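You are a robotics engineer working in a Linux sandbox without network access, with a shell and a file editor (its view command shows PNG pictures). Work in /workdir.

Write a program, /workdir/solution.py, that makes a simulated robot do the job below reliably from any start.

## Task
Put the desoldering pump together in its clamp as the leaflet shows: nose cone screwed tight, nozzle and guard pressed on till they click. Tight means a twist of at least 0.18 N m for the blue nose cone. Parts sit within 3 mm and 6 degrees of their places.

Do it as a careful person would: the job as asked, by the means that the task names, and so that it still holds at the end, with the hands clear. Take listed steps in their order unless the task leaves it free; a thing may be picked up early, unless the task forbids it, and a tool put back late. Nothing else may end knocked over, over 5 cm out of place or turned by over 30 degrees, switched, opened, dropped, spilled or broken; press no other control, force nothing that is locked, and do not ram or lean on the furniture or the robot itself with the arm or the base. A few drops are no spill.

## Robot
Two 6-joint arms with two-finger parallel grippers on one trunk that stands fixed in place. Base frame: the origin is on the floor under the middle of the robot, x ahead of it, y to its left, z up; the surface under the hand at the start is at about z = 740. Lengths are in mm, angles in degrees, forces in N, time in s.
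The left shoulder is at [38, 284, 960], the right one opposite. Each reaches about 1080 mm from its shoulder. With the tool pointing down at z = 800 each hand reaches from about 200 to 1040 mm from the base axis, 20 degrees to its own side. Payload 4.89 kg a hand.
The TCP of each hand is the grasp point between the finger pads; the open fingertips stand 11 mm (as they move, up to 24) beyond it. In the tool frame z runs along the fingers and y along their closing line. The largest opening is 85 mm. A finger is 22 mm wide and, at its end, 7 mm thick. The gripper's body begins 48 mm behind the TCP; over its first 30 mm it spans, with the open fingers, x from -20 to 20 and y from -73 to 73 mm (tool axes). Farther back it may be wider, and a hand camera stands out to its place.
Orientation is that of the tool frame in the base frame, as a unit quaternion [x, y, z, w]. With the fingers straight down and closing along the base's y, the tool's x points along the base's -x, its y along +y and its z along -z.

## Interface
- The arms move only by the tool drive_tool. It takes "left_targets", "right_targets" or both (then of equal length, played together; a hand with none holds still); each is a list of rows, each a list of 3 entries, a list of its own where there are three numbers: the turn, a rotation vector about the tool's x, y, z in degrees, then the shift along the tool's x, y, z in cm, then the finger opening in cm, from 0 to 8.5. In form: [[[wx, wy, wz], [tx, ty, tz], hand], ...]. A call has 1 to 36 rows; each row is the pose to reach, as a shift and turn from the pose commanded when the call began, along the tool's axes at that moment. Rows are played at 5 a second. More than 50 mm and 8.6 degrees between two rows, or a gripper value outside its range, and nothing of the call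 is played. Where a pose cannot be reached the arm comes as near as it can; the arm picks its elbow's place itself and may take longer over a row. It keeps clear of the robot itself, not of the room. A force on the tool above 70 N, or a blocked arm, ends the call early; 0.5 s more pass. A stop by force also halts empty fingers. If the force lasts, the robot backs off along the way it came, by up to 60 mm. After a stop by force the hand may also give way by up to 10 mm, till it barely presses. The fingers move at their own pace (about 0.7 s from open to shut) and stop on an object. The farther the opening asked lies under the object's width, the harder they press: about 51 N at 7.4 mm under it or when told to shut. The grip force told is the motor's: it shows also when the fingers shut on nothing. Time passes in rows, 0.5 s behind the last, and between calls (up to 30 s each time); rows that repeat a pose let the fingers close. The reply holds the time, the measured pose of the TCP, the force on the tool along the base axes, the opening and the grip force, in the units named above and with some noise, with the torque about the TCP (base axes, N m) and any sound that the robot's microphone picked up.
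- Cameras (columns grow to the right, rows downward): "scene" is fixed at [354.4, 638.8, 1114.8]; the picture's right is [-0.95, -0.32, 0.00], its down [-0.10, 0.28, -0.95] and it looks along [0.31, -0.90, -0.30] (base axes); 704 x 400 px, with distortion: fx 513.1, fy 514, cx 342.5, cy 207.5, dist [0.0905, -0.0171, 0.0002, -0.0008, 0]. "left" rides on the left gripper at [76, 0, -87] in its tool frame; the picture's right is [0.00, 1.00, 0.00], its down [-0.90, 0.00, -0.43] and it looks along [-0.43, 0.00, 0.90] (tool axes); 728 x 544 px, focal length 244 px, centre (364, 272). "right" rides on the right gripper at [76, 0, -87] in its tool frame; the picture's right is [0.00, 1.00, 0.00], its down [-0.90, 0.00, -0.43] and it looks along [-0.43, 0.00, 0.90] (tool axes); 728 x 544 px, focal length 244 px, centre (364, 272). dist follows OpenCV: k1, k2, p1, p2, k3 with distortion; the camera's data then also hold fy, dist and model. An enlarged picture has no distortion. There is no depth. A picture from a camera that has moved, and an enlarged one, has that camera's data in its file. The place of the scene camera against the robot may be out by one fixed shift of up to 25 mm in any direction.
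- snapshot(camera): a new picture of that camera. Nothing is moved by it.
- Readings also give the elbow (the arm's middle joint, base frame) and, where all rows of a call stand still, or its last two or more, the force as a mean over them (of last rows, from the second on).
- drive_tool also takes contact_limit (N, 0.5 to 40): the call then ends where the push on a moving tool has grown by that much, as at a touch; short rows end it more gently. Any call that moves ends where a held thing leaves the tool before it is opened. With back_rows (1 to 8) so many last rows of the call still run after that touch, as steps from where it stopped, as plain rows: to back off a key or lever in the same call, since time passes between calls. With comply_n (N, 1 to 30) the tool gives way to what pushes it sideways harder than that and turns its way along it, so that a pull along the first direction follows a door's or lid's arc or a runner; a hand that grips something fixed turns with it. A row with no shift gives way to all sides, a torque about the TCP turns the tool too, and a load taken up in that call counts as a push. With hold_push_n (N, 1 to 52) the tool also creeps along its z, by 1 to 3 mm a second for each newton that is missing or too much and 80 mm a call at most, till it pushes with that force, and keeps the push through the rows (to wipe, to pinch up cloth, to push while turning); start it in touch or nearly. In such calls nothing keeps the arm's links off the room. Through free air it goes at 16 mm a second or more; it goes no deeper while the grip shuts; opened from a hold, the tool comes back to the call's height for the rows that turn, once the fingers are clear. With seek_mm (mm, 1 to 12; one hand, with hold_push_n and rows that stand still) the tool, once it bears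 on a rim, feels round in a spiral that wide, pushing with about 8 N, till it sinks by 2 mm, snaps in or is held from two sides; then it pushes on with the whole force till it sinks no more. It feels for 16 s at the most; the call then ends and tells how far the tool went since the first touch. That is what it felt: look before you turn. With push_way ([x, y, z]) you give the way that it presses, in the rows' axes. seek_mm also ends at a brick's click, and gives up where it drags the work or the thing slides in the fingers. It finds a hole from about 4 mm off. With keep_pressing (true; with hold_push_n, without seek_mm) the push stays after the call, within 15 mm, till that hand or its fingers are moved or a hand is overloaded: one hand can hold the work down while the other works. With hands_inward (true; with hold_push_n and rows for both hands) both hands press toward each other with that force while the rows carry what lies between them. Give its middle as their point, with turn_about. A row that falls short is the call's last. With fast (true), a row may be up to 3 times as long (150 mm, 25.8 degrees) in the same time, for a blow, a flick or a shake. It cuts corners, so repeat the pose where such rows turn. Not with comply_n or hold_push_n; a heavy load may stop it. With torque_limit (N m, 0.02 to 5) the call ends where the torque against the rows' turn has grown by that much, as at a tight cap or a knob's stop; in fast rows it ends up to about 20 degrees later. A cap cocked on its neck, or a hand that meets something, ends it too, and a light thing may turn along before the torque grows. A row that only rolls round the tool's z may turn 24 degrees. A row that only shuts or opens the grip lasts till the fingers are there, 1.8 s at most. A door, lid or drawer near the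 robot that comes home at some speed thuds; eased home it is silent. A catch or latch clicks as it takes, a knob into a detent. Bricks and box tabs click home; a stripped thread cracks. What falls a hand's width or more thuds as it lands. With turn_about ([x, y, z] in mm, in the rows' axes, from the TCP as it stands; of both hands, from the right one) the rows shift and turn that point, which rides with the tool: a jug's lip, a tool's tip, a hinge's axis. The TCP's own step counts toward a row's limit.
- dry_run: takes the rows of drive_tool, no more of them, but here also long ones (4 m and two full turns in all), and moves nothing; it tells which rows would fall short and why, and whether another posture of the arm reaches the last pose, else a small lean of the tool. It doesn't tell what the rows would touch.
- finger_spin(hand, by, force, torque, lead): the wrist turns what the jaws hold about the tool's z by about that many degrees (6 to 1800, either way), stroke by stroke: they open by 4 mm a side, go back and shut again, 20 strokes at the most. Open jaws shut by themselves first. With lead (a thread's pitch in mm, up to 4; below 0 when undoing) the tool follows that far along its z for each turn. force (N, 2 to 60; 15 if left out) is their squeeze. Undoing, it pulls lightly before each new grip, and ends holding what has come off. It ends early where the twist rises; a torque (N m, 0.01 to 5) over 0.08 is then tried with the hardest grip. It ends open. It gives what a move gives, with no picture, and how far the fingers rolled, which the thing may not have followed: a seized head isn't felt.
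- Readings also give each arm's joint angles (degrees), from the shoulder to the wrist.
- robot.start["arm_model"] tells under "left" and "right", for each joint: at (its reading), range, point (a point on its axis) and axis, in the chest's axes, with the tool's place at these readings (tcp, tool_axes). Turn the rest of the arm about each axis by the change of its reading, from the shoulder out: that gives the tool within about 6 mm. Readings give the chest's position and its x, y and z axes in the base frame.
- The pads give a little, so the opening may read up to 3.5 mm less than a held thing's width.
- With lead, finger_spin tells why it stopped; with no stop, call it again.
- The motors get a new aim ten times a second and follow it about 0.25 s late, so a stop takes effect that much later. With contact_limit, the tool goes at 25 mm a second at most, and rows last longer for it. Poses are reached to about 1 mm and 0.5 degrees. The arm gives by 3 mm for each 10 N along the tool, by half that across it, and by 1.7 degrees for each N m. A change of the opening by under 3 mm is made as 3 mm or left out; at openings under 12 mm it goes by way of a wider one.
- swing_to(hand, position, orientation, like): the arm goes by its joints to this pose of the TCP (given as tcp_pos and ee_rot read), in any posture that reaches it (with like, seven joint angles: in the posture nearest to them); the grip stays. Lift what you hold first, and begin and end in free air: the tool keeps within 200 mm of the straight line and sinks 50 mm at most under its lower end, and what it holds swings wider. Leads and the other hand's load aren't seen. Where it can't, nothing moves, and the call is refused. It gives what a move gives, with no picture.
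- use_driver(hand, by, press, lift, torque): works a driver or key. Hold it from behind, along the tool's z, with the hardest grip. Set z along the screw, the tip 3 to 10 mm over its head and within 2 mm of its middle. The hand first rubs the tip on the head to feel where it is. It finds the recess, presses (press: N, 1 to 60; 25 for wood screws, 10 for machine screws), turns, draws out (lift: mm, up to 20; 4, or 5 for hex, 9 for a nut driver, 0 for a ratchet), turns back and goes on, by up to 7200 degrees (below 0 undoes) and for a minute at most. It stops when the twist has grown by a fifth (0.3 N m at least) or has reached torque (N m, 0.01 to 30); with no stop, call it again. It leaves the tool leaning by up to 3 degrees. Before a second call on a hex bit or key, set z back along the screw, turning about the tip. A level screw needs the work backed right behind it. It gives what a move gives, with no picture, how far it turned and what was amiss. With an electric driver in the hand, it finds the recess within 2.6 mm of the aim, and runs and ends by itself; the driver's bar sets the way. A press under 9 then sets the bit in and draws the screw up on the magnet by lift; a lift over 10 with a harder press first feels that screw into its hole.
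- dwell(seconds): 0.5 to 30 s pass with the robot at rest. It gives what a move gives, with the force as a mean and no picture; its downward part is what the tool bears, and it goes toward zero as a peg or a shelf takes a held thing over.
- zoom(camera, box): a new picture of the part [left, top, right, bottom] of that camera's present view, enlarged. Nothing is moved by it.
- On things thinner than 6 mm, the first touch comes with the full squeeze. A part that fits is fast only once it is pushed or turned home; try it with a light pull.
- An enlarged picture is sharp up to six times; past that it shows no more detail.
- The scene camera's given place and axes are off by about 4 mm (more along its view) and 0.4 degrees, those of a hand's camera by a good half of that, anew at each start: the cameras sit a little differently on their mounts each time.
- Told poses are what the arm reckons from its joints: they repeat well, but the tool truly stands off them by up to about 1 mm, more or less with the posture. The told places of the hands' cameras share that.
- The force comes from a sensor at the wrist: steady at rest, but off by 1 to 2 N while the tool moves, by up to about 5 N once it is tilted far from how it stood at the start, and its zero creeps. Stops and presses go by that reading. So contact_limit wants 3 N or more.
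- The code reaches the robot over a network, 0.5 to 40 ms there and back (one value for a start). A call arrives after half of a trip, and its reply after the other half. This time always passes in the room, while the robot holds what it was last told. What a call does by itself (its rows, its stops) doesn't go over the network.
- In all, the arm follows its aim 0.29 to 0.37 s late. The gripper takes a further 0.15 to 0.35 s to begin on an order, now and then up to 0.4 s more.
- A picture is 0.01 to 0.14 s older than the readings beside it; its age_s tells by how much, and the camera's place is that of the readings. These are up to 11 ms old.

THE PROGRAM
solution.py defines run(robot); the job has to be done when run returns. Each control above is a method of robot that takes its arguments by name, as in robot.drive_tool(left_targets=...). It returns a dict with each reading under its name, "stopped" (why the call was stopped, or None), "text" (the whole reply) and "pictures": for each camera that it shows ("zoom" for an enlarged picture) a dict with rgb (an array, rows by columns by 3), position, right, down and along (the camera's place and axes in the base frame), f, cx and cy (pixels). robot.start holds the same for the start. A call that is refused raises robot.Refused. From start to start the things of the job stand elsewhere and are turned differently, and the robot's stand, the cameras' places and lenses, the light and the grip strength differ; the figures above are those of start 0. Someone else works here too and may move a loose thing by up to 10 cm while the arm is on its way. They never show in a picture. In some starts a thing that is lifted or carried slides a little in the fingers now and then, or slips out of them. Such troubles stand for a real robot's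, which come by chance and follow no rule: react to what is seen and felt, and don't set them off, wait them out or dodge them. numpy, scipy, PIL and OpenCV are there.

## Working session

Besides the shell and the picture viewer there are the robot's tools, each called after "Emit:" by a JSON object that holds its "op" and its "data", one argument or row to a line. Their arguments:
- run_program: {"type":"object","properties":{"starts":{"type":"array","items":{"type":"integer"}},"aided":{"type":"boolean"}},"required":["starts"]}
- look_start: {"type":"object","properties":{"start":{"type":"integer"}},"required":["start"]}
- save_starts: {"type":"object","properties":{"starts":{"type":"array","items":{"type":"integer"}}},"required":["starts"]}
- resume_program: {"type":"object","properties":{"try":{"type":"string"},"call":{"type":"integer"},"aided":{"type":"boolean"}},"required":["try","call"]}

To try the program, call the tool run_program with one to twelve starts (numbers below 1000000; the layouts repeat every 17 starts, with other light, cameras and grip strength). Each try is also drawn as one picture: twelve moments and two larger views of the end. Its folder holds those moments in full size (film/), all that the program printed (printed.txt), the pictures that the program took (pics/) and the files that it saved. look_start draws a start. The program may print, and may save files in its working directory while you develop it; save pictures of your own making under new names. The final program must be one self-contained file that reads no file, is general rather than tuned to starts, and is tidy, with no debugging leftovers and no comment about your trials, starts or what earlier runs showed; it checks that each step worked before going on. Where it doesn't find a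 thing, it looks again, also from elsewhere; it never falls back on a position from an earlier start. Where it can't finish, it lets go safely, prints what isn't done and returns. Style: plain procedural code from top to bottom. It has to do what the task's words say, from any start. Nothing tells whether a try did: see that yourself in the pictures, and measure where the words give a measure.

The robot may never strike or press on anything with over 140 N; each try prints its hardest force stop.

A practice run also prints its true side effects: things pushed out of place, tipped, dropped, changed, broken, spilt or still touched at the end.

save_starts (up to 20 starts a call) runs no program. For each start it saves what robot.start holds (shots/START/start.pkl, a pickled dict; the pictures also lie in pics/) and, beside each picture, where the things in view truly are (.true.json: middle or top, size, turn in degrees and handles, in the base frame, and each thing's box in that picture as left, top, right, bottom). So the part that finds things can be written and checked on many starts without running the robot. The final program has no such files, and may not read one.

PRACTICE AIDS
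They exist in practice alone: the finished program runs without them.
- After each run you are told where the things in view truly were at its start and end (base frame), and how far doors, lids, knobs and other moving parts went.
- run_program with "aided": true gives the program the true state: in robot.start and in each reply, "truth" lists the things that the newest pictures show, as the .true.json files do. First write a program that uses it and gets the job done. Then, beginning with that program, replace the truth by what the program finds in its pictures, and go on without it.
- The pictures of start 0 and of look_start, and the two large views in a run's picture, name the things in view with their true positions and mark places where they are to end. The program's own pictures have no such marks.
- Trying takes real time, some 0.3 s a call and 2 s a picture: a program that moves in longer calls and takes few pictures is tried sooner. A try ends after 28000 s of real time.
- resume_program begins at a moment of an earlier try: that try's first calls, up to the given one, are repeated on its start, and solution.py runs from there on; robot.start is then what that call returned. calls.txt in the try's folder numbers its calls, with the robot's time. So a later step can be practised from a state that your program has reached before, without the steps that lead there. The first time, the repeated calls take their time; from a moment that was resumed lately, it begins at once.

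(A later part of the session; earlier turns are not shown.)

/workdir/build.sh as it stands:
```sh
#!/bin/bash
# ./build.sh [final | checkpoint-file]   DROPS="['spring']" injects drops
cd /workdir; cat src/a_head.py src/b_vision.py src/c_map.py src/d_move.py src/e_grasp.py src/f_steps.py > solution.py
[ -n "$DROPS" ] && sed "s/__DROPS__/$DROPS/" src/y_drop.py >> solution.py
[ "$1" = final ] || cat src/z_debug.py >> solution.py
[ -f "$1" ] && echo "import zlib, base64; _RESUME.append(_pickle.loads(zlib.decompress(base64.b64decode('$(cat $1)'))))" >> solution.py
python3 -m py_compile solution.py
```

```bash
cd /workdir && cat src/f_steps.py
```

```text
# ---------------------------------------------------------------- work at the barrel

def watch(world, hand, focus, part):
    """Pictures of the barrel's top, and of a part there, from the working hand and from the other one.

    Both views are shifted to agree on the barrel, so that the part is measured against it finely.
    """
    things, other = stack(world), OTHER[hand]
    points = np.vstack([skin(thing) for thing in things])
    marks = [points[points[:, 2] > points[:, 2].max() - 20], skin(part)]
    position, rotation = hand_pose(world, hand)
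    if not world["held"][hand] and (angle(rotation[:, 2], -UP) > 13 or np.linalg.norm(position - focus) > 130):
        park(world, other)
        world["opening"][hand] = 50.0
        travel(world, hand, viewpoint(world, hand, focus, marks, (), 0, 210, None))
    pose = viewpoint(world, other, focus, marks, (), 38, 290, camera_place(hand_pose(world, hand)))
    if np.linalg.norm(pose[0] - hand_pose(world, other)[0]) > 30:
        world["opening"][other] = WIDE_OPEN
        travel(world, other, pose)
    views = [look(world, each, focus, 130 if part[0] == "spring" else 95) for each in (hand, other)]
    guesses = things, slide(views, things, [part], (10, 10, 0))[1]
    share, views, rim = max((agree_on(views, guess, [part]) for guess in guesses), key=lambda entry: entry[0])
    if share < 0.3:
        raise Setback("the barrel is not where it was")
    world["rim"] = rim
    return views


def measure_held(world, hand, views):
    """Note how a part sits in the fingers: about as expected, unless the views speak clearly for a slip."""
    pose, things, tilt = hand_pose(world, hand), stack(world), (0.3, 5, 0.3)
    name, at, axis = from_tool(pose, world["held"][hand])
    grip = at + axis * np.mean(PARTS[name]["zone"])
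    swings = [turn(pose[1][:, 1], slip) for slip in (0, -5, 5, -12, 12, -22, 22, -35, 35)]
    guesses = [(name, grip + swing @ (at - grip), swing @ axis) for swing in swings]
    slipped, slipped_share = best_fit(views, guesses, things, (9, 1, 9), tilt, pose[1])
    kept, kept_share = best_fit(views, guesses[:1], things, 0.9, tilt, pose[1])
    if max(kept_share, slipped_share) < 0.33:
        raise Setback(f"the {name} is not to be made out in the fingers")
    world["held"][hand] = into_tool(pose, slipped if slipped_share > kept_share + 0.05 else kept)


def held_part(world, hand):
    return from_tool(hand_pose(world, hand), world["held"][hand])


def held_height(world, hand):
    return held_part(world, hand)[1][2] - RIM


def seat_centre(world, name):
    return next(top_of(base) for base in stack(world) if base[0] == PARTS[name]["base"])[:2]


def over_seat(world, hand, height):
    """The nearest pose that stands the held part upright over its seat, at a height over the rim."""
    position, rotation = hand_pose(world, hand)
    name, at, axis = held_part(world, hand)
    righting = turn(np.cross(axis, UP), angle(axis, UP))
    return np.r_[seat_centre(world, name), RIM + height] + righting @ (position - at), righting @ rotation


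def check_grip(world, hand, name):
    if not gripping(world, hand):
        raise Setback(f"the {name} slipped out of the fingers")


def bring_over(world, hand, name):
    """Hold the part upright just over its seat, as measured from both hands."""
    part = PARTS[name]
    for hover in (18, 11, 11, 11):
        hold, height = hold_of(world["held"][hand]), part["entry"] + hover
        turns = barrel_turns(world, hand, hold, part["aim"], height)
        if not turns:
            lay_down(world, hand)
            raise Setback(f"the {name} sat badly in the fingers")
        if hover == 18 or not all(reachable(hand, over_seat(world, hand, end)) for end in (height, part["aim"])):
            park(world, OTHER[hand])
            travel(world, hand, placed(turn(UP, min(turns, key=turns.get)), world["rim"] + UP * height, hold))
        else:
            move(world, hand, over_seat(world, hand, height), 5)
        check_grip(world, hand, name)
        expected = held_part(world, hand)
        measure_held(world, hand, watch(world, hand, expected[1] + UP * (20 if name == "spring" else 0), expected))
        _, at, axis = held_part(world, hand)
        if np.linalg.norm(at[:2] - seat_centre(world, name)) < 4 and angle(axis, UP) < 4:
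            return
    raise Setback(f"the {name} does not keep still in the fingers")


def push(world, hand, force, aside=0.0, sway=0.0):
    """Push straight down with a force, if asked while moving aside and circling there. Gives how far the hand sank."""
    pose, before = shifted(world["aim"][hand], aside), hand_pose(world, hand)[0][2]
    circling = [shifted(pose, sway * level(way)) for way in range(0, 360, 45) if sway]
    drive(world, hand, [pose] * 6 + circling + [pose] * 3, hold_push_n=force, push_way=(pose[1].T @ -UP).tolist())
    return before - hand_pose(world, hand)[0][2]


def note_mounted(world, name, height=-np.inf):
    """Note a part as upright on the barrel, in its seat or at a height above that."""
    world["mounted"][name] = name, UP * max(height, PARTS[name]["seat"]), UP


def set_on(world, hand, name):
    """Lower the held part into its place, push it in if it is a push fit, and let go."""
    part = PARTS[name]
    bring_over(world, hand, name)
    move(world, hand, over_seat(world, hand, part["entry"] + 4), 3)
    world["clicked"] = False
    for height, step in ((max(part["aim"], part["entry"] - 8), 1.2), (part["aim"], 2.5)):
        if held_height(world, hand) > height + 1:
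            if not move(world, hand, over_seat(world, hand, height), step, contact_limit=4):
                break
    check_grip(world, hand, name)
    if held_height(world, hand) > part["caught"]:
        raise Setback(f"the {name} did not go in")
    view = look(world, OTHER[hand], world["rim"], 95)
    if slide([view], stack(world), [held_part(world, hand)], 3)[0] < 0.3:
        raise Setback("the barrel has moved")
    for force in part["pushes"]:
        if not world["clicked"] and held_height(world, hand) > part["seat"] + (0.5 if name == "piston" else -2):
            push(world, hand, force)
    note_mounted(world, name, held_height(world, hand) if name != "spring" else part["seat"])
    let_go(world, hand, 7)


def look_at_seat(world, hand, name):
    """Measure and note how a part sits on the barrel: upright, unless the views speak clearly against that."""
    part, mounted = PARTS[name], world["mounted"]
    _, offset, axis = noted = mounted.pop(name)
    expected = name, world["rim"] + offset, axis
    try:
        views = watch(world, hand, world["rim"] + UP * np.clip(middle(expected)[2] - RIM, 0, 48), expected)
    except Setback:
        mounted[name] = noted
        raise
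    lowest = part["aim"] - 4 if name == "spring" else part["seat"]
    guesses = [(name, world["rim"] + UP * height, UP) for height in np.arange(lowest, part["caught"] + 3, 4)]
    found, share = best_fit(views, guesses, stack(world), (1, 1, 2), 4)
    if name == "spring" and share < 0.45:
        found, share = (name, world["rim"] + UP * part["seat"], UP), float(ripple(views[0], world["rim"]) > 2.8)
    if share < 0.6:
        axes = [UP] + [turn(level(way), tilt) @ UP for way in range(0, 360, 45) for tilt in (18, 38)]
        guesses = [(name, world["rim"] + UP * height, axis) for axis in axes for height in (part["caught"], part["entry"])]
        askew, askew_share = best_fit(views, guesses, stack(world), 8, 12)
        if askew_share > max(share + 0.12, 0.45):
            found, share = askew, askew_share
    if share < 0.35:
        raise Setback(f"the {name} is not on the barrel")
    mounted[name] = name, found[1] - world["rim"], found[2]
    return found


def from_above(world, holds_by_pitch, low, high, span):
    """The hand, hold and turns with which work from above can be done most upright over a span of turning."""
    for hold in holds_by_pitch:
        for hand in sorted(SIDE, key=lambda hand: np.linalg.norm(hand_pose(world, hand)[0] - world["rim"])):
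            turns = barrel_turns(world, hand, hold, low, high)
            if len(turns) > span / 6:
                return hand, hold, turns
    raise Setback("the barrel is out of reach")


def press(world, part):
    """Press a part home with the fingertips, harder and harder, keeping its top over its seat. Gives the hand."""
    name, length = part[0], SHAPES[part[0]]["high"]
    opening, edge = {"piston": (0.0, 3), "seal": (13.0, 9), "nozzle": (0.0, 2), "guard": (0.0, 7)}[name]
    tips = [(-pointing(0, pitch) @ [edge * (pitch > 0), 0, tip_depth(opening)], pointing(0, pitch)) for pitch in LEANS]
    top, home = top_of(part), RIM + PARTS[name]["seat"] + length
    hand, hold, turns = from_above(world, tips, home - RIM, top[2] - RIM + 25, 12)
    pose = placed(turn(UP, min(turns, key=turns.get)), top, hold)
    world["opening"][hand] = opening
    travel(world, hand, shifted(pose, UP * 25))
    if not move(world, hand, shifted(pose, UP * 5), 3, contact_limit=5):
        raise Setback(f"the fingers met something above the {name}")
    if move(world, hand, shifted(pose, UP * (home - top[2] - 6)), 1.2, contact_limit=4):
        raise Setback(f"the fingers did not meet the {name}")
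    outward = unit((top - shoulder(hand)) * [1, 1, 0])
    for force in range(PRESS_STEP, 6 * PRESS_STEP, PRESS_STEP):
        righting = np.r_[seat_centre(world, name) - top[:2], 0] * (name in CLICKING and force == 2 * PRESS_STEP)
        sway = 0.7 * (name in CLICKING and force > 2 * PRESS_STEP)
        sunk = push(world, hand, force, righting - outward * OUTWARD_GIVE * PRESS_STEP, sway)
        landed = sunk < 0.5 and hand_pose(world, hand)[0][2] - hold[0][2] < home + 2
        if world["clicked"] or (landed and name not in CLICKING):
            break
    move(world, hand, shifted(hand_pose(world, hand), UP * 40), 8)
    world["opening"][hand] = 50.0
    move(world, hand, within_reach(hand, shifted(pose, UP * 35), top), 8)
    return hand


def twist(world, hand, pivot, degrees, step, **options):
    """Turn a hand clockwise, seen from above, about a point that rides with it. Gives how far it turned."""
    (position, rotation), before = world["aim"][hand], hand_pose(world, hand)[1]
    shares = np.linspace(0, 1, int(abs(degrees) / step) + 2)[1:].tolist() + [1, 1]
    if "hold_push_n" in options:
        options["push_way"] = (rotation.T @ -UP).tolist()
    drive(world, hand, [(position, turn(UP, -degrees * share) @ rotation) for share in shares],
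          turn_about=pivot.tolist(), **options)
    return turn_between(before, hand_pose(world, hand)[1])


def screw(world, cone):
    """Run the nose cone down its thread stroke by stroke, then tighten it. Gives the hand and the torque reached.

    The clamp stands loose, so the last strokes are slow and press it firmly onto the table.
    """
    part, at = PARTS["nose cone"], cone[1].copy()
    grips = [(UP * (part["floor"] + 2 + PAD_HALF_WIDTH * np.sin(np.radians(pitch)))
              - pointing(0, pitch) @ [0, 0, tip_depth(part["width"])], pointing(0, pitch)) for pitch in LEANS]
    hand, hold, turns = from_above(world, grips, part["seat"], 35, 80)
    first = last = min(turns, key=turns.get)
    for _ in range(12):
        first, last = first + 6 * (first + 6 in turns), last - 6 * (last - 6 in turns)
    pivot = hold[1].T @ (UP * 15 - hold[0])
    park(world, OTHER[hand])
    world["opening"][hand] = part["width"] + 14
    travel(world, hand, placed(turn(UP, first), at + UP * 35, hold))
    for _ in range(25):
        if not move(world, hand, placed(turn(UP, first), at, hold), 3, contact_limit=6):
            raise Setback("the fingers met something on the way to the nose cone")
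        idle, to_go = world["reply"][hand + "_torque"][2], (at[2] - RIM - part["seat"]) * 360 / THREAD_PITCH
        set_fingers(world, hand, part["width"] - (4 if to_go > 190 else 8))
        check_grip(world, hand, "nose cone")
        if to_go > 190:
            stroke = twist(world, hand, pivot, min(first - last, to_go - 160), 8, hold_push_n=6, comply_n=1, torque_limit=0.13)
        else:
            push(world, hand, CLAMP_PUSH)
            stroke = twist(world, hand, pivot, min(first - last, 64), 2, hold_push_n=CLAMP_PUSH, torque_limit=0.13)
        if world["reply"]["stopped"] or to_go < -400:
            break
        position, rotation = hand_pose(world, hand)
        at = np.r_[(at + position + rotation @ pivot)[:2] / 2, at[2] - THREAD_PITCH * stroke / 360]
        set_fingers(world, hand, part["width"] + 12)
        twist(world, hand, pivot, -stroke, 8)
    torque = 0.0
    if to_go - stroke > 450:  # It binds too early, so it is turned back to find its thread anew.
        twist(world, hand, pivot, -stroke - 20, 4, hold_push_n=4)
    else:
        set_fingers(world, hand, part["width"] - 8)
        push(world, hand, CLAMP_PUSH)
        for _ in range(8):
            if torque < TIGHTENING_TORQUE:
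                twist(world, hand, pivot, 1.2, 2, hold_push_n=CLAMP_PUSH)
                torque = max(torque, world["reply"][hand + "_torque"][2] - idle)
    let_go(world, hand, 7)
    return hand, torque


def drive_home(world, hand, name):
    """See how a part sits, and press or screw it as far as it needs. One that is askew is taken off again."""
    worked = name not in CLICKING + ("nose cone",)
    for _ in range(4):
        if name in CLICKING and world["clicked"]:
            note_mounted(world, name)
            return
        part = look_at_seat(world, hand, name)
        off = part[1] - world["rim"] - UP * PARTS[name]["seat"]
        aside, tilt = np.linalg.norm(off[:2]), angle(part[2], UP)
        if worked and aside < 2.5 and tilt < 5 and off[2] < (0.6 if name in CLICKING else 2):
            return
        if aside > 4 or tilt > 12 or name in ("spring", "gasket"):
            take_off(world, part)
            raise Setback(f"the {name} sat askew")
        if name == "nose cone":
            hand, torque = screw(world, part)
            worked = torque > LEAST_TORQUE
        else:
            hand, worked = press(world, part), True
        if worked:
            note_mounted(world, name)
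    raise Setback(f"the {name} does not go home")


def take_off(world, part):
    """Take a part off the barrel again. If that fails, it still counts as being there."""
    name = part[0]
    noted, world["parts"][name] = world["mounted"].pop(name), part
    try:
        pick_up(world, name)
    except Setback:
        world["mounted"][name] = noted
        world["parts"].pop(name, None)
        raise


# ---------------------------------------------------------------- the job

def fetch(world, name):
    """Find a part and take it so that it can be fitted, laying it elsewhere first if need be. Gives the hand."""
    for _ in range(3):
        for other in PARTS:
            if other not in world["mounted"] and other not in world["parts"]:
                if not find_part(world, other, other == name) and other == name:
                    raise Setback(f"the {name} is not to be found")
        grasp = pick_up(world, name)
        if grasp["to_fit"]:
            return grasp["hand"]
        lay_down(world, grasp["hand"])
        survey(world)
    raise Setback(f"the {name} does not come to lie well")


def fit_part(world, name):
    """Get a part onto the barrel and home, from wherever it now is."""
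    survey(world)
    hand = next((hand for hand in SIDE if world["held"][hand]), None)
    if hand and world["setbacks in hand"] > 2:
        lay_down(world, hand)
        survey(world)
        hand = None
    if name not in world["mounted"]:
        hand = hand or fetch(world, name)
        set_on(world, hand, name)
    drive_home(world, hand or "left", name)
    world["home"].append(name)
    world["clicked"], world["misses"] = False, []


def prepare(world, hand):
    survey(world)
    calibrate(world, hand)


def stand_clear(world):
    """After a setback: lift what is held off the barrel, note what the fingers have lost, and let go of what is fixed."""
    for hand in SIDE:
        held = world["held"][hand]
        over_barrel = held and np.linalg.norm(held_part(world, hand)[1][:2] - world["rim"][:2]) < 40
        if held and gripping(world, hand):
            world["setbacks in hand"] += 1
            rise = PARTS[held[0]]["entry"] + 20 - held_height(world, hand)
            if over_barrel and rise > 0:
                move(world, hand, shifted(hand_pose(world, hand), UP * rise), 8)
        elif held or gripping(world, hand):
            if over_barrel:
                note_mounted(world, held[0])
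            let_go(world, hand, 5)


def persist(world, step, subject):
    """Carry a step out, taking it up again after each setback. Tells whether it came to its end."""
    for _ in range(ATTEMPTS):
        try:
            step(world, subject)
            return True
        except (Setback, world["robot"].Refused) as trouble:
            print(f"{subject}: {trouble}")
            stand_clear(world)
    return False


def run(robot):
    world = {"robot": robot, "reply": robot.start, "white": {}, "fix": dict.fromkeys(SIDE, np.zeros(6)),
             "opening": dict.fromkeys(SIDE, WIDE_OPEN), "held": dict.fromkeys(SIDE), "clicked": False,
             "rim": np.array([680.0, 0.0, RIM]), "ground": np.full(MAP_SIZE, CLUTTER_TOP, np.float32),
             "boards": [], "parts": {}, "mounted": {}, "home": [], "misses": [], "setbacks in hand": 0}
    world["aim"] = {hand: hand_pose(world, hand) for hand in SIDE}
    for step, subject in [(prepare, hand) for hand in SIDE] + [(fit_part, name) for name in PARTS]:
        if not persist(world, step, subject):
            break
    for hand in SIDE:
        if world["held"][hand]:
            persist(world, lay_down, hand)
    for hand in sorted(SIDE, key=lambda hand: -np.linalg.norm(hand_pose(world, hand)[0] - world["rim"])):
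        persist(world, park, hand)
    missing = [name for name in PARTS if name not in world["home"]]
    print("Not fitted: " + ", ".join(missing) if missing else "The pump is together.")
```

```bash
cd /workdir && cat src/d_move.py
```

```text
# ---------------------------------------------------------------- moving

def hand_pose(world, hand):
    reply = world["reply"]
    return np.array(reply[hand + "_tcp_pos"], float), Rotation.from_quat(reply[hand + "_ee_rot"]).as_matrix()


def between(start, goal, share):
    twist = Rotation.from_matrix(start[1].T @ goal[1]).as_rotvec()
    return start[0] + share * (goal[0] - start[0]), start[1] @ Rotation.from_rotvec(share * twist).as_matrix()


def turn_between(first, second):
    return np.degrees(Rotation.from_matrix(first.T @ second).magnitude())


def shifted(pose, shift):
    return pose[0] + shift, pose[1]


def backed_off(pose, distance):
    return shifted(pose, -distance * pose[1][:, 2])


def drive(world, hand, poses, **options):
    """Play a list of poses on one hand, with the opening last asked of it. Tells whether the move ran through."""
    for first in range(0, len(poses), 36):
        position, rotation = world["aim"][hand]
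        batch = poses[first:first + 36]
        rows = [[Rotation.from_matrix(rotation.T @ axes).as_rotvec(degrees=True).tolist(),
                 (rotation.T @ (place - position) / 10).tolist(), world["opening"][hand] / 10] for place, axes in batch]
        world["reply"] = world["robot"].drive_tool(**{hand + "_targets": rows}, **options)
        world["clicked"] |= any(sound in str(world["reply"].get("heard")) for sound in ("snap", "click"))
        reached = hand_pose(world, hand)
        # Every move lands a little off its aim, so the reckoned aim follows the readings only in part.
        arrived = np.linalg.norm(reached[0] - batch[-1][0]) < 1.5 and turn_between(reached[1], batch[-1][1]) < 1.2
        world["aim"][hand] = between(batch[-1], reached, 0.3) if arrived and not world["reply"]["stopped"] else reached
        if world["reply"]["stopped"]:
            return False
    return True


def line(start, goal, step):
    """Poses along a straight line, the start left out."""
    count = int(max(np.linalg.norm(goal[0] - start[0]) / step, turn_between(start[1], goal[1]) / 7)) + 1
    return [between(start, goal, share) for share in np.arange(1, count + 1) / count]


def move(world, hand, goal, step=30.0, **options):
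    """Move along a straight line, and stand still for one more row."""
    return drive(world, hand, line(world["aim"][hand], goal, step) + [goal], **options)


def set_fingers(world, hand, opening):
    if opening != world["opening"][hand]:
        world["opening"][hand] = float(opening)
        drive(world, hand, [world["aim"][hand]] * 3)


def gripping(world, hand):
    reply = world["reply"]
    return reply[hand + "_gripper_force"] > 3 and reply[hand + "_opening"] > world["opening"][hand] + 0.5


def stack(world):
    """The barrel and the parts that have been put on it, as far as they show."""
    return [("barrel", world["rim"], UP)] + [(name, world["rim"] + offset, axis)
                                             for name, offset, axis in world["mounted"].values() if name != "spring"]


def surroundings(world, name=None):
    """All turned things on the table but the named part."""
    holders = [holder for board in world["boards"] for holder in board["holders"].values()]
    return holders + [part for other, part in world["parts"].items() if other != name]


def height_map(world, things):
    heights = world["ground"].copy()
    for thing in things:
        points = skin(thing)
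        np.maximum.at(heights, cells(points), points[:, 2])
    return heights


def hand_hull(hand, pose, opening, spacing, forearm=False):
    """Points on a hand and its wrist and, if asked, on its forearm."""
    ball = unit(box_points([((-1, -1, -1), (1, 1, 1))], spacing / 40)) * HOUSING_RADIUS
    housings = solve_arm(hand, pose)[2]
    centres = np.vstack([housings[:2], np.linspace(*housings[2:], 6 if forearm else 1)])
    return np.vstack([pose[0] + hand_points(round(opening), spacing) @ pose[1].T, *(centres[:, None] + ball)])


def headroom(world, hand, pose, heights):
    """How far a hand, and what it holds, would be above the heights."""
    points = hand_hull(hand, pose, world["reply"][hand + "_opening"], 14)
    if world["held"][hand]:
        points = np.vstack([points, skin(from_tool(pose, world["held"][hand]))[::20]])
    return (points[:, 2] - heights[cells(points)]).min()


def elbow_room(world, hand, pose):
    """How far a hand and its forearm would be from the other ones."""
    poses = {hand: pose, OTHER[hand]: hand_pose(world, OTHER[hand])}
    return cdist(*[hand_hull(each, poses[each], WIDE_OPEN, 30, forearm=True) for each in poses]).min()


def sweep(hand, start, goal):
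    """Poses from one pose to another, the start left out, as the joints would take the hand there."""
    first, last = solve_arm(hand, start)[0], solve_arm(hand, goal)[0]
    poses = [arm_pose(hand, joints) for joints in np.linspace(first, last, 13)]
    count = int(12 * max(max(np.linalg.norm(a[0] - b[0]) / 35, turn_between(a[1], b[1]) / 7.5)
                         for a, b in zip(poses, poses[1:]))) + 1
    return [arm_pose(hand, joints) for joints in np.linspace(first, last, count + 1)[1:]]


def find_way(world, hand, goal):
    """Poses that lead to a goal: directly if the way is clear, else up, across and down again. None if there are none."""
    heights = np.minimum(cv2.dilate(height_map(world, surroundings(world) + stack(world)), disc(17)), CLUTTER_TOP)
    start = world["aim"][hand]
    room = min(25, elbow_room(world, hand, start) - 1)
    for cruise in (0, 880, 920, 960, 1000, 1040, 1080, 1130):
        first, last = [within_reach(hand, shifted(end, UP * (cruise - end[0][2])), end[0]) if cruise > end[0][2] else end
                       for end in (start, goal)]
        across = sweep(hand, first, last)
        poses = line(start, first, 35) * (first is not start) + across + line(last, goal, 35) * (last is not goal)
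        finely = (between(*ends, share) for ends in zip([first] + across, across) for share in np.linspace(0, 1, 5))
        if (all(end is start or reachable(hand, end, 0, 12) for end in (first, last))
                and all(headroom(world, hand, pose, heights) > 8 for pose in finely)
                and all(elbow_room(world, hand, pose) > room for pose in poses)):
            return poses + [goal]
    return None


def travel(world, hand, goal):
    """Take a hand to a pose, and the other hand out of its way if need be."""
    way, other = find_way(world, hand, goal), OTHER[hand]
    if way is None and not parked(world, other) and find_way(world, other, parking(world, other)):
        park(world, other)
        way = find_way(world, hand, goal)
    if way is None:
        raise Setback(f"no clear way for the {hand} hand")
    if not drive(world, hand, way):
        raise Setback(f"the {hand} hand was stopped on its way: {world['reply']['stopped']}")
    if np.linalg.norm(hand_pose(world, hand)[0] - goal[0]) > 15:
        raise Setback(f"the {hand} hand fell short of its goal")


def parking(world, hand):
    return np.array([world["rim"][0] / 2 + 100, world["rim"][1] + 310 * SIDE[hand], 1070.0]), DOWN_TOOL


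def parked(world, hand):
    return np.linalg.norm(hand_pose(world, hand)[0] - parking(world, hand)[0]) < 60


def park(world, hand):
    if not parked(world, hand):
        travel(world, hand, parking(world, hand))


# ---------------------------------------------------------------- looking

def look(world, hand, point, size):
    """An enlarged picture from a hand's camera, centred on a point and about size high there."""
    position, rotation = hand_pose(world, hand)
    x, y, z = turn([0, 1, 0], CAMERA_TILT) @ (rotation.T @ (point - position) - CAMERA_PLACE)
    half = np.clip(FOCAL_LENGTH * size / 2 / max(z, 1), 45.5, 270) * PICTURE_HALF / PICTURE_HALF[1]
    centre = np.clip(PICTURE_HALF + FOCAL_LENGTH * np.array([y, -x]) / max(z, 1), half, 2 * PICTURE_HALF - half)
    box = np.r_[centre - half, centre + half].astype(int).tolist()
    picture = world["robot"].zoom(camera=hand, box=box)["pictures"]["zoom"]
    if hand not in world["white"]:
        pixels = picture["rgb"].reshape(-1, 3).astype(float)
        warm = pixels[pixels[:, 0] >= np.minimum(pixels[:, 2], np.median(pixels[:, 0]))]
        world["white"][hand] = np.median(warm[warm.sum(1) >= np.median(warm.sum(1))], 0)
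    hands = [(*hand_pose(world, each), world["reply"][each + "_opening"]) for each in SIDE]
    return make_view(picture, world["white"][hand], world["fix"][hand], hands)


def facing(point, yaw, pitch, distance):
    """The pose in which a hand's camera looks straight at a point."""
    rotation = pointing(yaw, pitch)
    sight = rotation @ turn([0, 1, 0], -CAMERA_TILT)[:, 2]
    return point - distance * sight - rotation @ CAMERA_PLACE, rotation


def camera_place(pose):
    return pose[0] + pose[1] @ CAMERA_PLACE


def viewpoint(world, hand, target, marks, blockers, pitch, distance, other_eye):
    """A free pose from which a hand sees each set of marks well, and from another side than another eye does."""
    heights = cv2.dilate(height_map(world, surroundings(world) + stack(world)), disc(17))
    other, choices = OTHER[hand], []
    hands = [(*hand_pose(world, other), world["reply"][other + "_opening"])]
    for yaw, further in itertools.product(range(-120, 121, 15), (0, 60)):
        pose = within_reach(hand, facing(target, yaw, pitch, distance + further), target)
        if reachable(hand, pose) and headroom(world, hand, pose, heights) > 25 and elbow_room(world, hand, pose) > 35:
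            eye = {"at": camera_place(pose), "hands": hands}
            sight = unit(eye["at"] - target)
            path = target + np.arange(40, 250, 10)[:, None] * sight
            seen = np.prod([(~hidden(eye, points[::len(points) // 70], blockers)).mean() for points in marks])
            seen *= (path[:, 2] > world["ground"][cells(path)]).all()
            apart = 1 if other_eye is None else np.linalg.norm(np.cross(sight, unit(other_eye - target)))
            way = np.linalg.norm(pose[0] - hand_pose(world, hand)[0])
            cost = abs(yaw + 50 * SIDE[hand]) / 500 + further / 400 + way / 4000
            choices.append((2.5 * np.sqrt(seen) * apart - cost, pose))
    for _, pose in sorted(choices, key=lambda entry: -entry[0]):
        if find_way(world, hand, pose):
            return pose
    raise Setback(f"the {hand} hand has no place to look from")


def overview(world, centre):
    """A picture from each hand of the table round a place."""
    targets = {hand: np.array([centre[0], centre[1] + 160 * SIDE[hand], TABLE]) for hand in SIDE}
    poses = {hand: within_reach(hand, (targets[hand] + [20, 0, 320], DOWN_TOOL), targets[hand]) for hand in SIDE}
    for hand in sorted(SIDE, key=lambda hand: -elbow_room(world, hand, poses[hand])):
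        world["opening"][hand] = world["opening"][hand] if world["held"][hand] else WIDE_OPEN
        travel(world, hand, poses[hand])
    return [look(world, hand, targets[hand], 470) for hand in SIDE]


def outlooks(centre):
    """Places round a centre from which to look for something that is not where it should be."""
    shifts = [(0, 0), (-190, 0), (-30, 130), (-30, -130), (-260, 110), (-260, -110)]
    return [np.clip(centre[:2] + shift, (400, -250), (860, 250)) for shift in shifts]


def survey(world):
    """Find the barrel, map the table round it, and forget the parts that are no longer where they were."""
    for centre in outlooks(world["rim"]):
        views = overview(world, centre)
        score, rim = spot_barrel(views)
        if score > 0.2:
            break
    else:
        raise Setback("the barrel is not to be seen")
    if np.linalg.norm(rim[:2] - centre) > 70:
        views = overview(world, outlooks(rim)[0])
        rim = spot_barrel(views)[1]
    things = [(name, at + rim - world["rim"], axis) for name, at, axis in stack(world)]
    rim = slide(views, things, (), (12, 12, 0))[1][0][1]
    if np.linalg.norm(rim - world["rim"]) > 5:
        world["rim"] = rim
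    world["views"], world["boards"] = views, find_boards(views, world["boards"])
    world["ground"], world["bare"] = map_ground(views, world["rim"], world["boards"])
    for name, part in list(world["parts"].items()):
        showing = [view for view in views if in_picture(view, project(view, middle(part)))]
        scores = [slide([view], [part], surroundings(world, name), (4, 4, 0))[0] for view in showing]
        if scores and max(scores) < 0.3 and name != "spring":
            del world["parts"][name]


def calibrate(world, hand):
    """Find a hand camera's error from pictures of the barrel, taken from several sides."""
    side, rim, views = SIDE[hand], world["rim"], []
    park(world, OTHER[hand])
    poses = [(rim + shift, pointing(yaw)) for shift, yaw in
             (((-40, 60 * side, 130), 0), ((0, 0, 60), 80 * side), ((50, 50 * side, 50), 0), ((-10, 0, 60), 0),
              ((0, 0, 60), -80 * side))]
    poses += [backed_off((rim, pointing(yaw, 45)), 70) for yaw in (-55 * side, 10 * side)]
    for pose in poses:
        travel(world, hand, within_reach(hand, pose, rim))
        views.append(look(world, hand, rim - UP * 8, 70))
        if slide(views[-1:], stack(world), (), 10)[0] < 0.3:
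            raise Setback("the barrel is not where it was")
    fix, rim = fit_camera(views, rim)
    if sorted(support([view], [("barrel", rim, UP)], ()) for view in views)[1] < 0.35:
        raise Setback(f"the {hand} camera's pictures of the barrel do not agree")
    world["fix"][hand], world["rim"] = world["fix"][hand] + fix, np.r_[rim[:2], RIM]


def settled(world, part):
    """A part as it rests on its holder or on the ground, and whether either is near enough to bear it."""
    name, at, axis = part
    if min(angle(axis, UP), angle(axis, -UP)) < 6:
        part = name, at, axis = centred(name, middle(part), UP * np.sign(axis[2]))
    for board in world["boards"]:
        if name in board["rests"] and axis[2] == 1 and np.linalg.norm((at - board["rests"][name]) * [1, 1, 0.8]) < 7:
            return (name, np.r_[at[:2], board["rests"][name][2]], axis), True
    points = skin(part)
    gap = (points[:, 2] - cv2.erode(world["ground"], disc(5))[cells(points)]).min()
    return ((name, at - UP * gap, axis), True) if abs(gap) < 6 else (part, False)


def inspect(world, name, guesses):
    """Look at a part from two sides and note how it lies. Tells whether it is there."""
    target = np.mean([middle(guess) for guess in guesses], 0)
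    hand = "left" if target[1] > world["rim"][1] else "right"
    blockers, views = surroundings(world, name) + stack(world), []
    park(world, OTHER[hand])
    for _ in range(2):
        other_eye = views[0]["at"] if views else None
        travel(world, hand, viewpoint(world, hand, target, [skin(guesses[0])], blockers, 10, 350, other_eye))
        views.append(look(world, hand, target, 150 if name == "spring" else 100))
    part, share = best_fit(views, guesses, blockers, (15, 15, 13), 15)
    if name == "spring" and len(guesses) > 1:  # Often only a stretch of it is spotted.
        part, share = best_fit(views, [part], blockers, (3, 3, 45), 15, frame(part[2]))
    showing, whole = [sum(outline(view, part, hiding)[3].sum() for view in views) for hiding in (blockers, ())]
    if share < 0.4 or showing < 0.35 * whole:
        return False
    world["parts"][name] = settled(world, part)[0]
    return True


def find_part(world, name, widely):
    """Seek a part in the latest survey and, if asked, from other places too. Tells whether it was found."""
    on_peg = [[(name, board["rests"][name], UP)] for board in world["boards"] if name == "spring" and name in board["rests"]]
    if any(inspect(world, name, guesses) for guesses in on_peg):
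        return True
    tried = []
    for centre in [None] + (outlooks(world["rim"])[1:] if widely else []):
        views = world["views"] if centre is None else overview(world, centre)
        for guesses in spot_part(views, name, world["rim"], world["ground"])[:3 if widely else 1]:
            if all(np.linalg.norm(guesses[-1][1] - place) > 15 for place in tried):
                tried.append(guesses[-1][1])
                with contextlib.suppress(Setback):
                    if inspect(world, name, guesses):
                        return True
    return False
```

```bash
cd /workdir && cat src/e_grasp.py; cat src/y_drop.py; cat src/z_debug.py
```

```text
# ---------------------------------------------------------------- picking up and putting down

def holds_along(zone, width, rotation, floor):
    """Places of the TCP (in a part's own axes) at which the pads hold a line of points, and how well they do."""
    across, deep = np.meshgrid(np.arange(-12, 12.1, 1.5), (1.1, 2.3, 3.6, 5.2, 7, 9, 12, 16))
    centres = np.column_stack([across.ravel(), 0 * across.ravel(), tip_depth(width) - deep.ravel()])
    places = zone.mean(0) - centres @ rotation.T
    local = (zone - places[:, None]) @ rotation
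    within = np.minimum(PAD_HALF_WIDTH - abs(local[..., 0]), tip_depth(width) - local[..., 2])
    quality = np.minimum(ramp(within, 0, 3.5).sum(1) / min(len(zone), 28), 1) - abs(centres[:, 0]) / 150
    quality -= 0.04 * abs(rotation[0, 2]) * np.maximum(0, 0.28 * width - deep.ravel())
    fingers = places[:, None] + finger_points(width) @ rotation.T
    fouls = ((fingers[..., 2] < floor) & (np.hypot(fingers[..., 0], fingers[..., 1]) < 28)).any(1)
    usable = (quality > 0.25) & ~fouls
    return places[usable], quality[usable]


@functools.lru_cache(maxsize=None)
def holds(name, to_fit):
    """Ways to hold a part: the tool's axes and TCP places in the part's own axes, the width held, and their costs.

    To fit it, the fingers must stay clear of the barrel. Just to lay it elsewhere, any hold will do.
    """
    part, high = PARTS[name], SHAPES[name]["high"]
    zone, width = (part["zone"], part["width"])
    if not to_fit and name in ("spring", "piston"):
        zone, width = {"spring": ((35, 58), width), "piston": ((18, 30), 24.2)}[name]
    spine, families = np.arange(zone[0] + 0.25, zone[1], 0.5)[:, None] * UP, []
    for pitch in (0, 8, 16, 30, 45, 60, 70, 80, 90) if to_fit else range(-165, 181, 15):
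        places, quality = holds_along(spine, width, pointing(0, pitch), part["floor"] if to_fit else -np.inf)
        families.append((pointing(0, pitch), places, width, abs(pitch) / 60 * to_fit + 3 * (1 - quality)))
    if not to_fit and high < 60:
        by_ends = np.array([[0.0, 0, 1], [1, 0, 0], [0, 1, 0]])
        end_face = UP * high / 2 + np.linspace(-2, 2, 9)[:, None] * level(0)
        places, quality = holds_along(end_face, high, by_ends, -np.inf)
        families.append((by_ends, places, high, 0.5 + 3 * (1 - quality)))
    return [family for family in families if len(family[1])]


def placed(axes, origin, hold):
    """The hand's pose for a hold, when the part has these axes and this origin."""
    return origin + axes @ hold[0], axes @ hold[1]


def barrel_turns(world, hand, hold, low, high):
    """Turns about the barrel at which a hold can go from high to low (heights over the rim), each with a cost."""
    heights = cv2.dilate(height_map(world, surroundings(world)), disc(21))
    natural, turns = heading(world["rim"] - shoulder(hand)), {}
    for yaw in range(-180, 180, 6):
        poses = [placed(turn(UP, yaw), world["rim"] + UP * height, hold) for height in (low, high)]
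        crossing = SIDE[hand] * poses[0][1][1, 2] > 0.4
        if not crossing and all(reachable(hand, pose, 10) for pose in poses):
            points = hand_hull(hand, poses[0], 45, 14)
            if (points[:, 2] - heights[cells(points)]).min() > 10:
                turns[yaw] = abs((yaw - natural + 180) % 360 - 180)
    return {yaw: cost + 25 * sum((yaw + off + 180) % 360 - 180 not in turns for off in (-12, -6, 6, 12))
            for yaw, cost in turns.items()}


def free_spot(world, part):
    """The nearest place to a part with bare table all round it."""
    free = world["bare"] & (height_map(world, surroundings(world, part[0])) == TABLE)
    room = cv2.distanceTransform(free.astype(np.uint8), cv2.DIST_L2, 5)
    places = map_points(TABLE)
    cost = np.linalg.norm(places - middle(part), axis=2) + 10 * np.maximum(0, 60 - room)
    cost += 2 * np.maximum(0, places[..., 0] - 760)
    return places[np.unravel_index(cost.argmin(), cost.shape)]


def laying_pose(world, hand, name, hold, spot):
    """The pose in which a hold lays its part on the table so that it can be taken well, or None."""
    heights = cv2.dilate(height_map(world, surroundings(world, name) + stack(world)), disc(13))
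    away, choices = heading(spot - shoulder(hand)), []
    lying = [(level(away + off), abs(off) / 90) for off in range(-90, 91, 30)]
    for axis, cost in {"seal": [(UP, 0), (-UP, 0)], "gasket": [(UP, 0), (-UP, 0)]}.get(name, lying):
        part = centred(name, spot, axis)
        origin = part[1] + UP * (TABLE - skin(part)[:, 2].min())
        for spin in range(0, 360, 15):
            pose = placed(frame(axis) @ turn(UP, spin), origin, hold)
            lean = angle(pose[1][:, 2], -UP)
            if lean < 50 and reachable(hand, pose) and reachable(hand, shifted(pose, UP * 50)):
                points = hand_hull(hand, pose, world["opening"][hand], 14)
                if (points[:, 2] - heights[cells(points)]).min() > -1.5:
                    choices.append((cost + lean / 10 + abs(solve_arm(hand, pose)[0][5]) / 180, pose))
    return min(choices, key=lambda entry: entry[0])[1] if choices else None


def alike(first, second):
    return np.linalg.norm(first[0] - second[0]) < 80 and turn_between(first[1], second[1]) < 10


def effort(world, grasp):
    """What speaks against a grasp: a twisted wrist, reaching across, a long way there, and having missed with it."""
    hand, pose = grasp["hand"], grasp["pose"]
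    missed = sum(1 + (miss["opening"] <= grasp["opening"]) for miss in world["misses"] if alike(miss["pose"], pose))
    return (abs(solve_arm(hand, pose)[0][5]) / 200 + 0.6 * (SIDE[hand] * (pose[0] - world["rim"])[1] < 0)
            + 0.8 * (not alike(hand_pose(world, hand), pose)) + missed)


def grasp_options(world, part, to_fit):
    """Grasps of a part at which the hand touches nothing else, each as a dict with its cost."""
    name, at, axis = part
    heights = height_map(world, surroundings(world, name) + stack(world))
    sunk, near = cv2.erode(heights, disc(3)), np.dstack([cv2.dilate(heights, disc(size)) for size in (3, 7, 11)])
    wide, options = cv2.dilate(heights, disc(11)), []
    across = unit(np.cross(axis, UP)) if abs(axis[2]) < 0.99 else frame(axis)[:, 1]
    for (rotation, places, width, costs), spin in itertools.product(holds(name, to_fit), range(0, 360, 15)):
        axes = np.column_stack([np.cross(across, axis), across, axis]) @ turn(UP, spin)
        tool, points = axes @ rotation, at + places @ axes.T
        lean = angle(tool[:, 2], -UP)
        hands = [hand for hand in SIDE if lean < 50 and abs(tool[2, 1]) < 0.4 and SIDE[hand] * (at - world["rim"])[1] > -150
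                 and all(reachable(hand, shifted((points[0], tool), shift), 12) for shift in (UP * 45, -45 * tool[:, 2], 0))]
        if not hands:
            continue
        shut = points[:, None] + finger_points(width) @ tool.T
        clear = (shut[..., 2] > sunk[cells(shut)] + 0.6).all(1)
        for gap, gap_cost in ((7, 0), (4, 0.4), (2, 1.2)):
            fingers = points[:, None] + finger_points(width + 2 * gap) @ tool.T
            margins = (fingers[..., 2:] > near[cells(fingers)] + 0.6).all(1).sum(1) * clear
            totals = costs + np.array([np.inf, 2, 0.6, 0])[margins] + gap_cost + lean / 20 + 3 * abs(tool[2, 1])
            best = totals.argmin()
            for hand in hands if totals[best] < np.inf else ():
                pose = points[best], tool
                hull = hand_hull(hand, pose, width + 2 * gap, 14)
                hull = hull[(hull - pose[0]) @ tool[:, 2] < tip_depth(width) - 38]
                swept = np.vstack([hull - back * tool[:, 2] for back in (0, 15, 30, 45)])
                if (swept[:, 2] > wide[cells(swept)] + 2).all():
                    option = {"hand": hand, "pose": pose, "part": part, "to_fit": to_fit,
                              "hold": (places[best], rotation), "width": width, "opening": width + 2 * gap}
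                    options.append({**option, "cost": totals[best] + effort(world, option)})
    return sorted(options, key=lambda option: option["cost"])


def plan_grasp(world, part):
    """The best grasp with which a part can be fitted or, failing that, laid down in a better way."""
    name, failed = part[0], set()
    readings = [part] + [(name, top_of(part), -part[2])] * (name in REVERSIBLE)
    options = [option for reading in readings for option in grasp_options(world, reading, True)]
    for option in sorted(options, key=lambda option: option["cost"]):
        key = option["hand"], option["hold"][1].tobytes()
        if key not in failed:
            if len(barrel_turns(world, option["hand"], option["hold"], PARTS[name]["aim"], PARTS[name]["entry"] + 22)) > 3:
                return option
            failed.add(key)
    spot = free_spot(world, part)
    for option in grasp_options(world, part, False)[:40]:
        if laying_pose(world, option["hand"], name, option["hold"], spot):
            return option
    raise Setback(f"there is no room to take hold of the {name}")


def look_closely(world, hand, name):
    """Measure a part, and the holders next to it, from just in front of it."""
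    part = world["parts"].pop(name)
    view = look(world, hand, middle(part), 120 if name == "spring" else 85)
    resting = settled(world, part)[1]
    blockers = surroundings(world) + stack(world)
    upright = abs(part[2][2]) == 1
    tilt = 0 if upright else (0.2, 0.2, 5) if name == "spring" else 5
    found, share = best_fit([view], [part], blockers, (6, 6, 0 if resting or name == "spring" else 3), tilt)
    if share < (0.25 if name == "spring" else 0.33):
        raise Setback(f"the {name} is not where it was")
    # One view from above does not show well where the ends of a standing spring are.
    part = part if name == "spring" and upright else found
    for board in world["boards"]:
        for key, holder in board["holders"].items():
            if holder[0] in COLOURS and 10 < np.linalg.norm((middle(part) - holder[1])[:2]) < 50:
                refit, share = best_fit([view], [holder], [part], (4, 4, 0), 0)
                board["holders"][key] = refit if share > 0.4 else holder
    world["parts"][name] = settled(world, part)[0]


def comes_loose(world, hand):
    """Lift what the fingers hold by a little, and go back if it pulls something else along."""
    start = world["aim"][hand]
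    if move(world, hand, shifted(start, UP * 7), 1.5, contact_limit=7):
        return True
    move(world, hand, start, 1.5)
    return False


def pick_up(world, name):
    """Take a part off the table. Gives the grasp that was used."""
    grasp = plan_grasp(world, world["parts"][name])
    for _ in range(3):
        hand, ready = grasp["hand"], backed_off(grasp["pose"], 45)
        park(world, OTHER[hand])
        world["opening"][hand] = max(grasp["opening"], 50.0)
        travel(world, hand, ready)
        look_closely(world, hand, name)
        grasp = plan_grasp(world, world["parts"][name])
        if grasp["hand"] == hand and turn_between(ready[1], grasp["pose"][1]) < 20:
            break
    else:
        raise Setback(f"no steady plan for taking the {name}")
    del world["parts"][name]
    world["opening"][hand] = grasp["opening"]
    move(world, hand, backed_off(grasp["pose"], 35), 5)
    move(world, hand, grasp["pose"], 3, contact_limit=6)
    if np.linalg.norm(hand_pose(world, hand)[0] - grasp["pose"][0]) < 3.5:
        set_fingers(world, hand, grasp["width"] - (PARTS[name]["squeeze"] if grasp["to_fit"] else 3))
        if gripping(world, hand) and -4 < world["reply"][hand + "_opening"] - grasp["width"] < 2.5:
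            _, at, axis = into_tool(hand_pose(world, hand), grasp["part"])
            midplane = [1, abs(axis[1]) > 0.5, 1]
            if comes_loose(world, hand):
                world["held"][hand] = name, at * midplane, unit(axis * midplane)
                move(world, hand, shifted(world["aim"][hand], UP * 38), 8)
                return grasp
        set_fingers(world, hand, grasp["opening"])
    move(world, hand, backed_off(grasp["pose"], 45), 10)
    world["misses"].append(grasp)
    raise Setback(f"the fingers did not get hold of the {name}")


def let_go(world, hand, gap):
    """Open the fingers by a gap on each side and draw the hand back."""
    set_fingers(world, hand, min(WIDE_OPEN, round(world["reply"][hand + "_opening"] + 2 * gap)))
    world["held"][hand], world["setbacks in hand"] = None, 0
    pose = backed_off(hand_pose(world, hand), 45)
    move(world, hand, within_reach(hand, pose, pose[0]), 8)


def hold_of(held):
    """The hold (TCP and tool axes, in the part's own axes) that goes with a part as it sits in the fingers."""
    _, at, axis = held
    across = np.array([0.0, 1.0, 0.0]) if abs(axis[1]) < 0.7 else np.array([1.0, 0.0, 0.0])
    across = unit(across - (across @ axis) * axis)
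    rotation = np.array([np.cross(across, axis), across, axis])
    return -rotation @ at, rotation


def lay_down(world, hand):
    """Put the held part gently on a free spot of the table."""
    held = world["held"][hand]
    spot = free_spot(world, from_tool(hand_pose(world, hand), held))
    pose = laying_pose(world, hand, held[0], hold_of(held), spot)
    if pose is None:
        pose = spot, hand_pose(world, hand)[1]
        pose = shifted(pose, UP * (TABLE - skin(from_tool(pose, held))[:, 2].min()))
    park(world, OTHER[hand])
    travel(world, hand, shifted(pose, UP * 35))
    move(world, hand, shifted(pose, UP * 8), 5, contact_limit=5)
    move(world, hand, shifted(pose, -UP * 3), 1.2, contact_limit=4)
    let_go(world, hand, 6)

# ---- drop injection (testing only)
_DROPS = __DROPS__
_travel0 = travel
def travel(world, hand, goal):
    held = world['held'][hand]
    if held and held[0] in _DROPS and np.linalg.norm(goal[0][:2] - world['rim'][:2]) < 60:
        _DROPS.remove(held[0])
        rng = np.random.default_rng(int(world['rim'][0] * 1000) + len(_DROPS))
        way = find_way(world, hand, goal)
        way = way[:int(rng.integers(1, min(7, len(way) - 3)))]
        drive(world, hand, way)
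        old = world['opening'][hand]
        set_fingers(world, hand, min(85, world['reply'][hand + '_opening'] + 8))
        _log('DROPPED', held[0], 'from', held_part(world, hand)[1])
        set_fingers(world, hand, old)
        raise Setback('injected drop')
    return _travel0(world, hand, goal)


# ---- debugging wrapper
import sys as _sys, time as _time, pickle as _pickle, traceback as _tb
np.set_printoptions(precision=1, suppress=True, linewidth=200)
_LOG = open('log.txt', 'w'); _D = {'n': 0, 'world': None, 'views': [], 'depth': 0}
def _log(*a):
    w = _D['world']; print('%6.1f' % (w['reply']['t'] if w else 0), ' ' * _D['depth'], *a, file=_LOG, flush=True)
def _s(x):
    if isinstance(x, tuple) and len(x) == 3 and isinstance(x[0], str): return '<%s %s tilt %.1f hd %.0f>' % (x[0], x[1], angle(x[2], UP), heading(x[2]))
    if isinstance(x, dict) and 'cost' in x: return 'grasp(%s cost %.1f fit %s at %s lean %.0f pitch %.0f hold %s open %.0f)' % (x['hand'], x['cost'], x['to_fit'], x['pose'][0], angle(x['pose'][1][:, 2], -UP), np.degrees(np.arctan2(x['hold'][1][0, 2], -x['hold'][1][2, 2])), x['hold'][0], x['opening'])
    if isinstance(x, dict): return ''
    if isinstance(x, list): return '[%d]' % len(x)
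    if isinstance(x, tuple): return '(' + ', '.join(_s(y) for y in x) + ')'
    if isinstance(x, np.ndarray) and x.ndim == 2: return ''
    if isinstance(x, (float, np.floating)): return '%.2f' % x
    return str(x)
def _wrap(name, before=True):
    f = globals()[name]
    def g(*a, **k):
        if before: _log(name, *[_s(x) for x in a]); _D['depth'] += 1
        try: r = f(*a, **k)
        finally: _D['depth'] -= before
        if r is not None or not before: _log('=' if before else name, _s(r))
        return r
    globals()[name] = g
for _n in 'calibrate inspect pick_up lay_down set_on press screw look_at_seat'.split(): _wrap(_n)
for _n in 'plan_grasp spot_barrel fit_camera'.split(): _wrap(_n, False)
_look, _best_fit, _drive, _survey, _run, _persist = look, best_fit, drive, survey, run, persist
def look(world, hand, point, size):
    _D['world'] = world; v = _look(world, hand, point, size); v['n'] = _D['n']; _D['n'] += 1; return v
_make_view = make_view
def make_view(picture, white, fix, hands):
    v = _make_view(picture, white, fix, hands); v['rgb'] = picture['rgb']
    _D['views'].append(({k: (cv2.imencode('.jpg', x, [1, 97])[1] if k == 'rgb' else x) for k, x in picture.items()}, white, fix, hands)); return v
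_watch, _agree_on = watch, agree_on
def agree_on(views, group, blockers):
    r = _agree_on(views, group, blockers); _D['agree'].append(r); return r
def watch(world, hand, focus, part):
    old, things, _D['agree'] = world['rim'], stack(world), []
    try: return _watch(world, hand, focus, part)
    finally:
        if _D['agree']:
            sup, views, rim = max(_D['agree'], key=lambda e: e[0])
            _log('watch', [v['n'] for v in views], 'rim', rim, 'moved', rim - old, 'sup %.2f' % sup)
            for th, hiding in members([(n, at + rim - old, ax) for n, at, ax in things], [part]): _D.setdefault('fits', []).append(([(v['n'], v['at'], v['axes']) for v in views], [], hiding, 0, 0, th, sup))
def best_fit(views, guesses, blockers, reach, tilt, axes=BASE_AXES):
    th, sup = _best_fit(views, guesses, blockers, reach, tilt, axes)
    _log('fit', [v['n'] for v in views], _s(th), 'mid', middle(th), 'sup %.2f' % sup, 'moved', th[1] - guesses[0][1] if len(guesses) < 10 else '')
    _D.setdefault('fits', []).append(([(v['n'], v['at'], v['axes']) for v in views], guesses, blockers, reach, tilt, th, sup))
    return th, sup
def drive(world, hand, poses, **o):
    _D['world'] = world; ok = _drive(world, hand, poses, **o); r = world['reply']
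    if set(o) - {'turn_about'} or not ok or r.get('heard') or len(poses) == 3:
        _log('drive', hand[0], len(poses), r[hand + '_tcp_pos'], 'off', np.array(r[hand + '_tcp_pos']) - poses[-1][0], 'F', r[hand + '_ft_force'], 'Tz', r[hand + '_torque'][2], 'op', r[hand + '_opening'], r[hand + '_gripper_force'], {k: v for k, v in o.items() if k not in ('push_way', 'turn_about')}, (r['stopped'] or '')[:90], 'HEARD ' + str(r['heard']) if r.get('heard') else '')
    return ok
def survey(world):
    _survey(world); _log('survey rim', world['rim'], 'boards', [(b['kind'], b['centre'], round(b['yaw'])) for b in world['boards']], 'known', list(world['parts']))
_print = print
def print(*a, **k):
    if 'file' not in k: _log('PRINT', *a)
    _print(*a, **k)
class _Counter:
    def __init__(self, robot): self.robot, self.start, self.Refused = robot, robot.start, robot.Refused
    def __getattr__(self, name):
        f = getattr(self.robot, name)
        def g(*a, **k): _D['calls'] = _D.get('calls', 0) + 1; return f(*a, **k)
        return g
def persist(world, step, subject):
    import zlib, base64
    _D['world'] = world
    if _RESUME:
        if (step.__name__, subject) != _RESUME[0][0]: return True
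        world.update(_RESUME.pop()[1]); _log('resumed')
    _log('STEP', step.__name__, subject, 'after call', _D.get('calls', 0))
    open('ck_%s_%s.txt' % (step.__name__, subject.replace(' ', '')), 'w').write(base64.b64encode(zlib.compress(_pickle.dumps(((step.__name__, subject), {k: v for k, v in world.items() if k not in ('robot', 'reply', 'views')})))).decode())
    return _persist(world, step, subject)
_RESUME = []
def run(robot):
    t = _time.time()
    try: _run(_Counter(robot))
    except Exception: _log(_tb.format_exc()); raise
    finally:
        _log('real %.0f s, cpu %.0f s, %d pictures' % (_time.time() - t, _time.process_time(), _D['n']))
        _pickle.dump((_D['views'], _D.get('fits'), {k: v for k, v in _D['world'].items() if k not in ('robot', 'reply', 'views')}), open('dbg.pkl', 'wb'))
```

```bash
cd /workdir && ./build.sh && tail -5 solution.py && grep -c DROPS solution.py
```

```text
    try: _run(_Counter(robot))
    except Exception: _log(_tb.format_exc()); raise
    finally:
        _log('real %.0f s, cpu %.0f s, %d pictures' % (_time.time() - t, _time.process_time(), _D['n']))
        _pickle.dump((_D['views'], _D.get('fits'), {k: v for k, v in _D['world'].items() if k not in ('robot', 'reply', 'views')}), open('dbg.pkl', 'wb'))
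0
```

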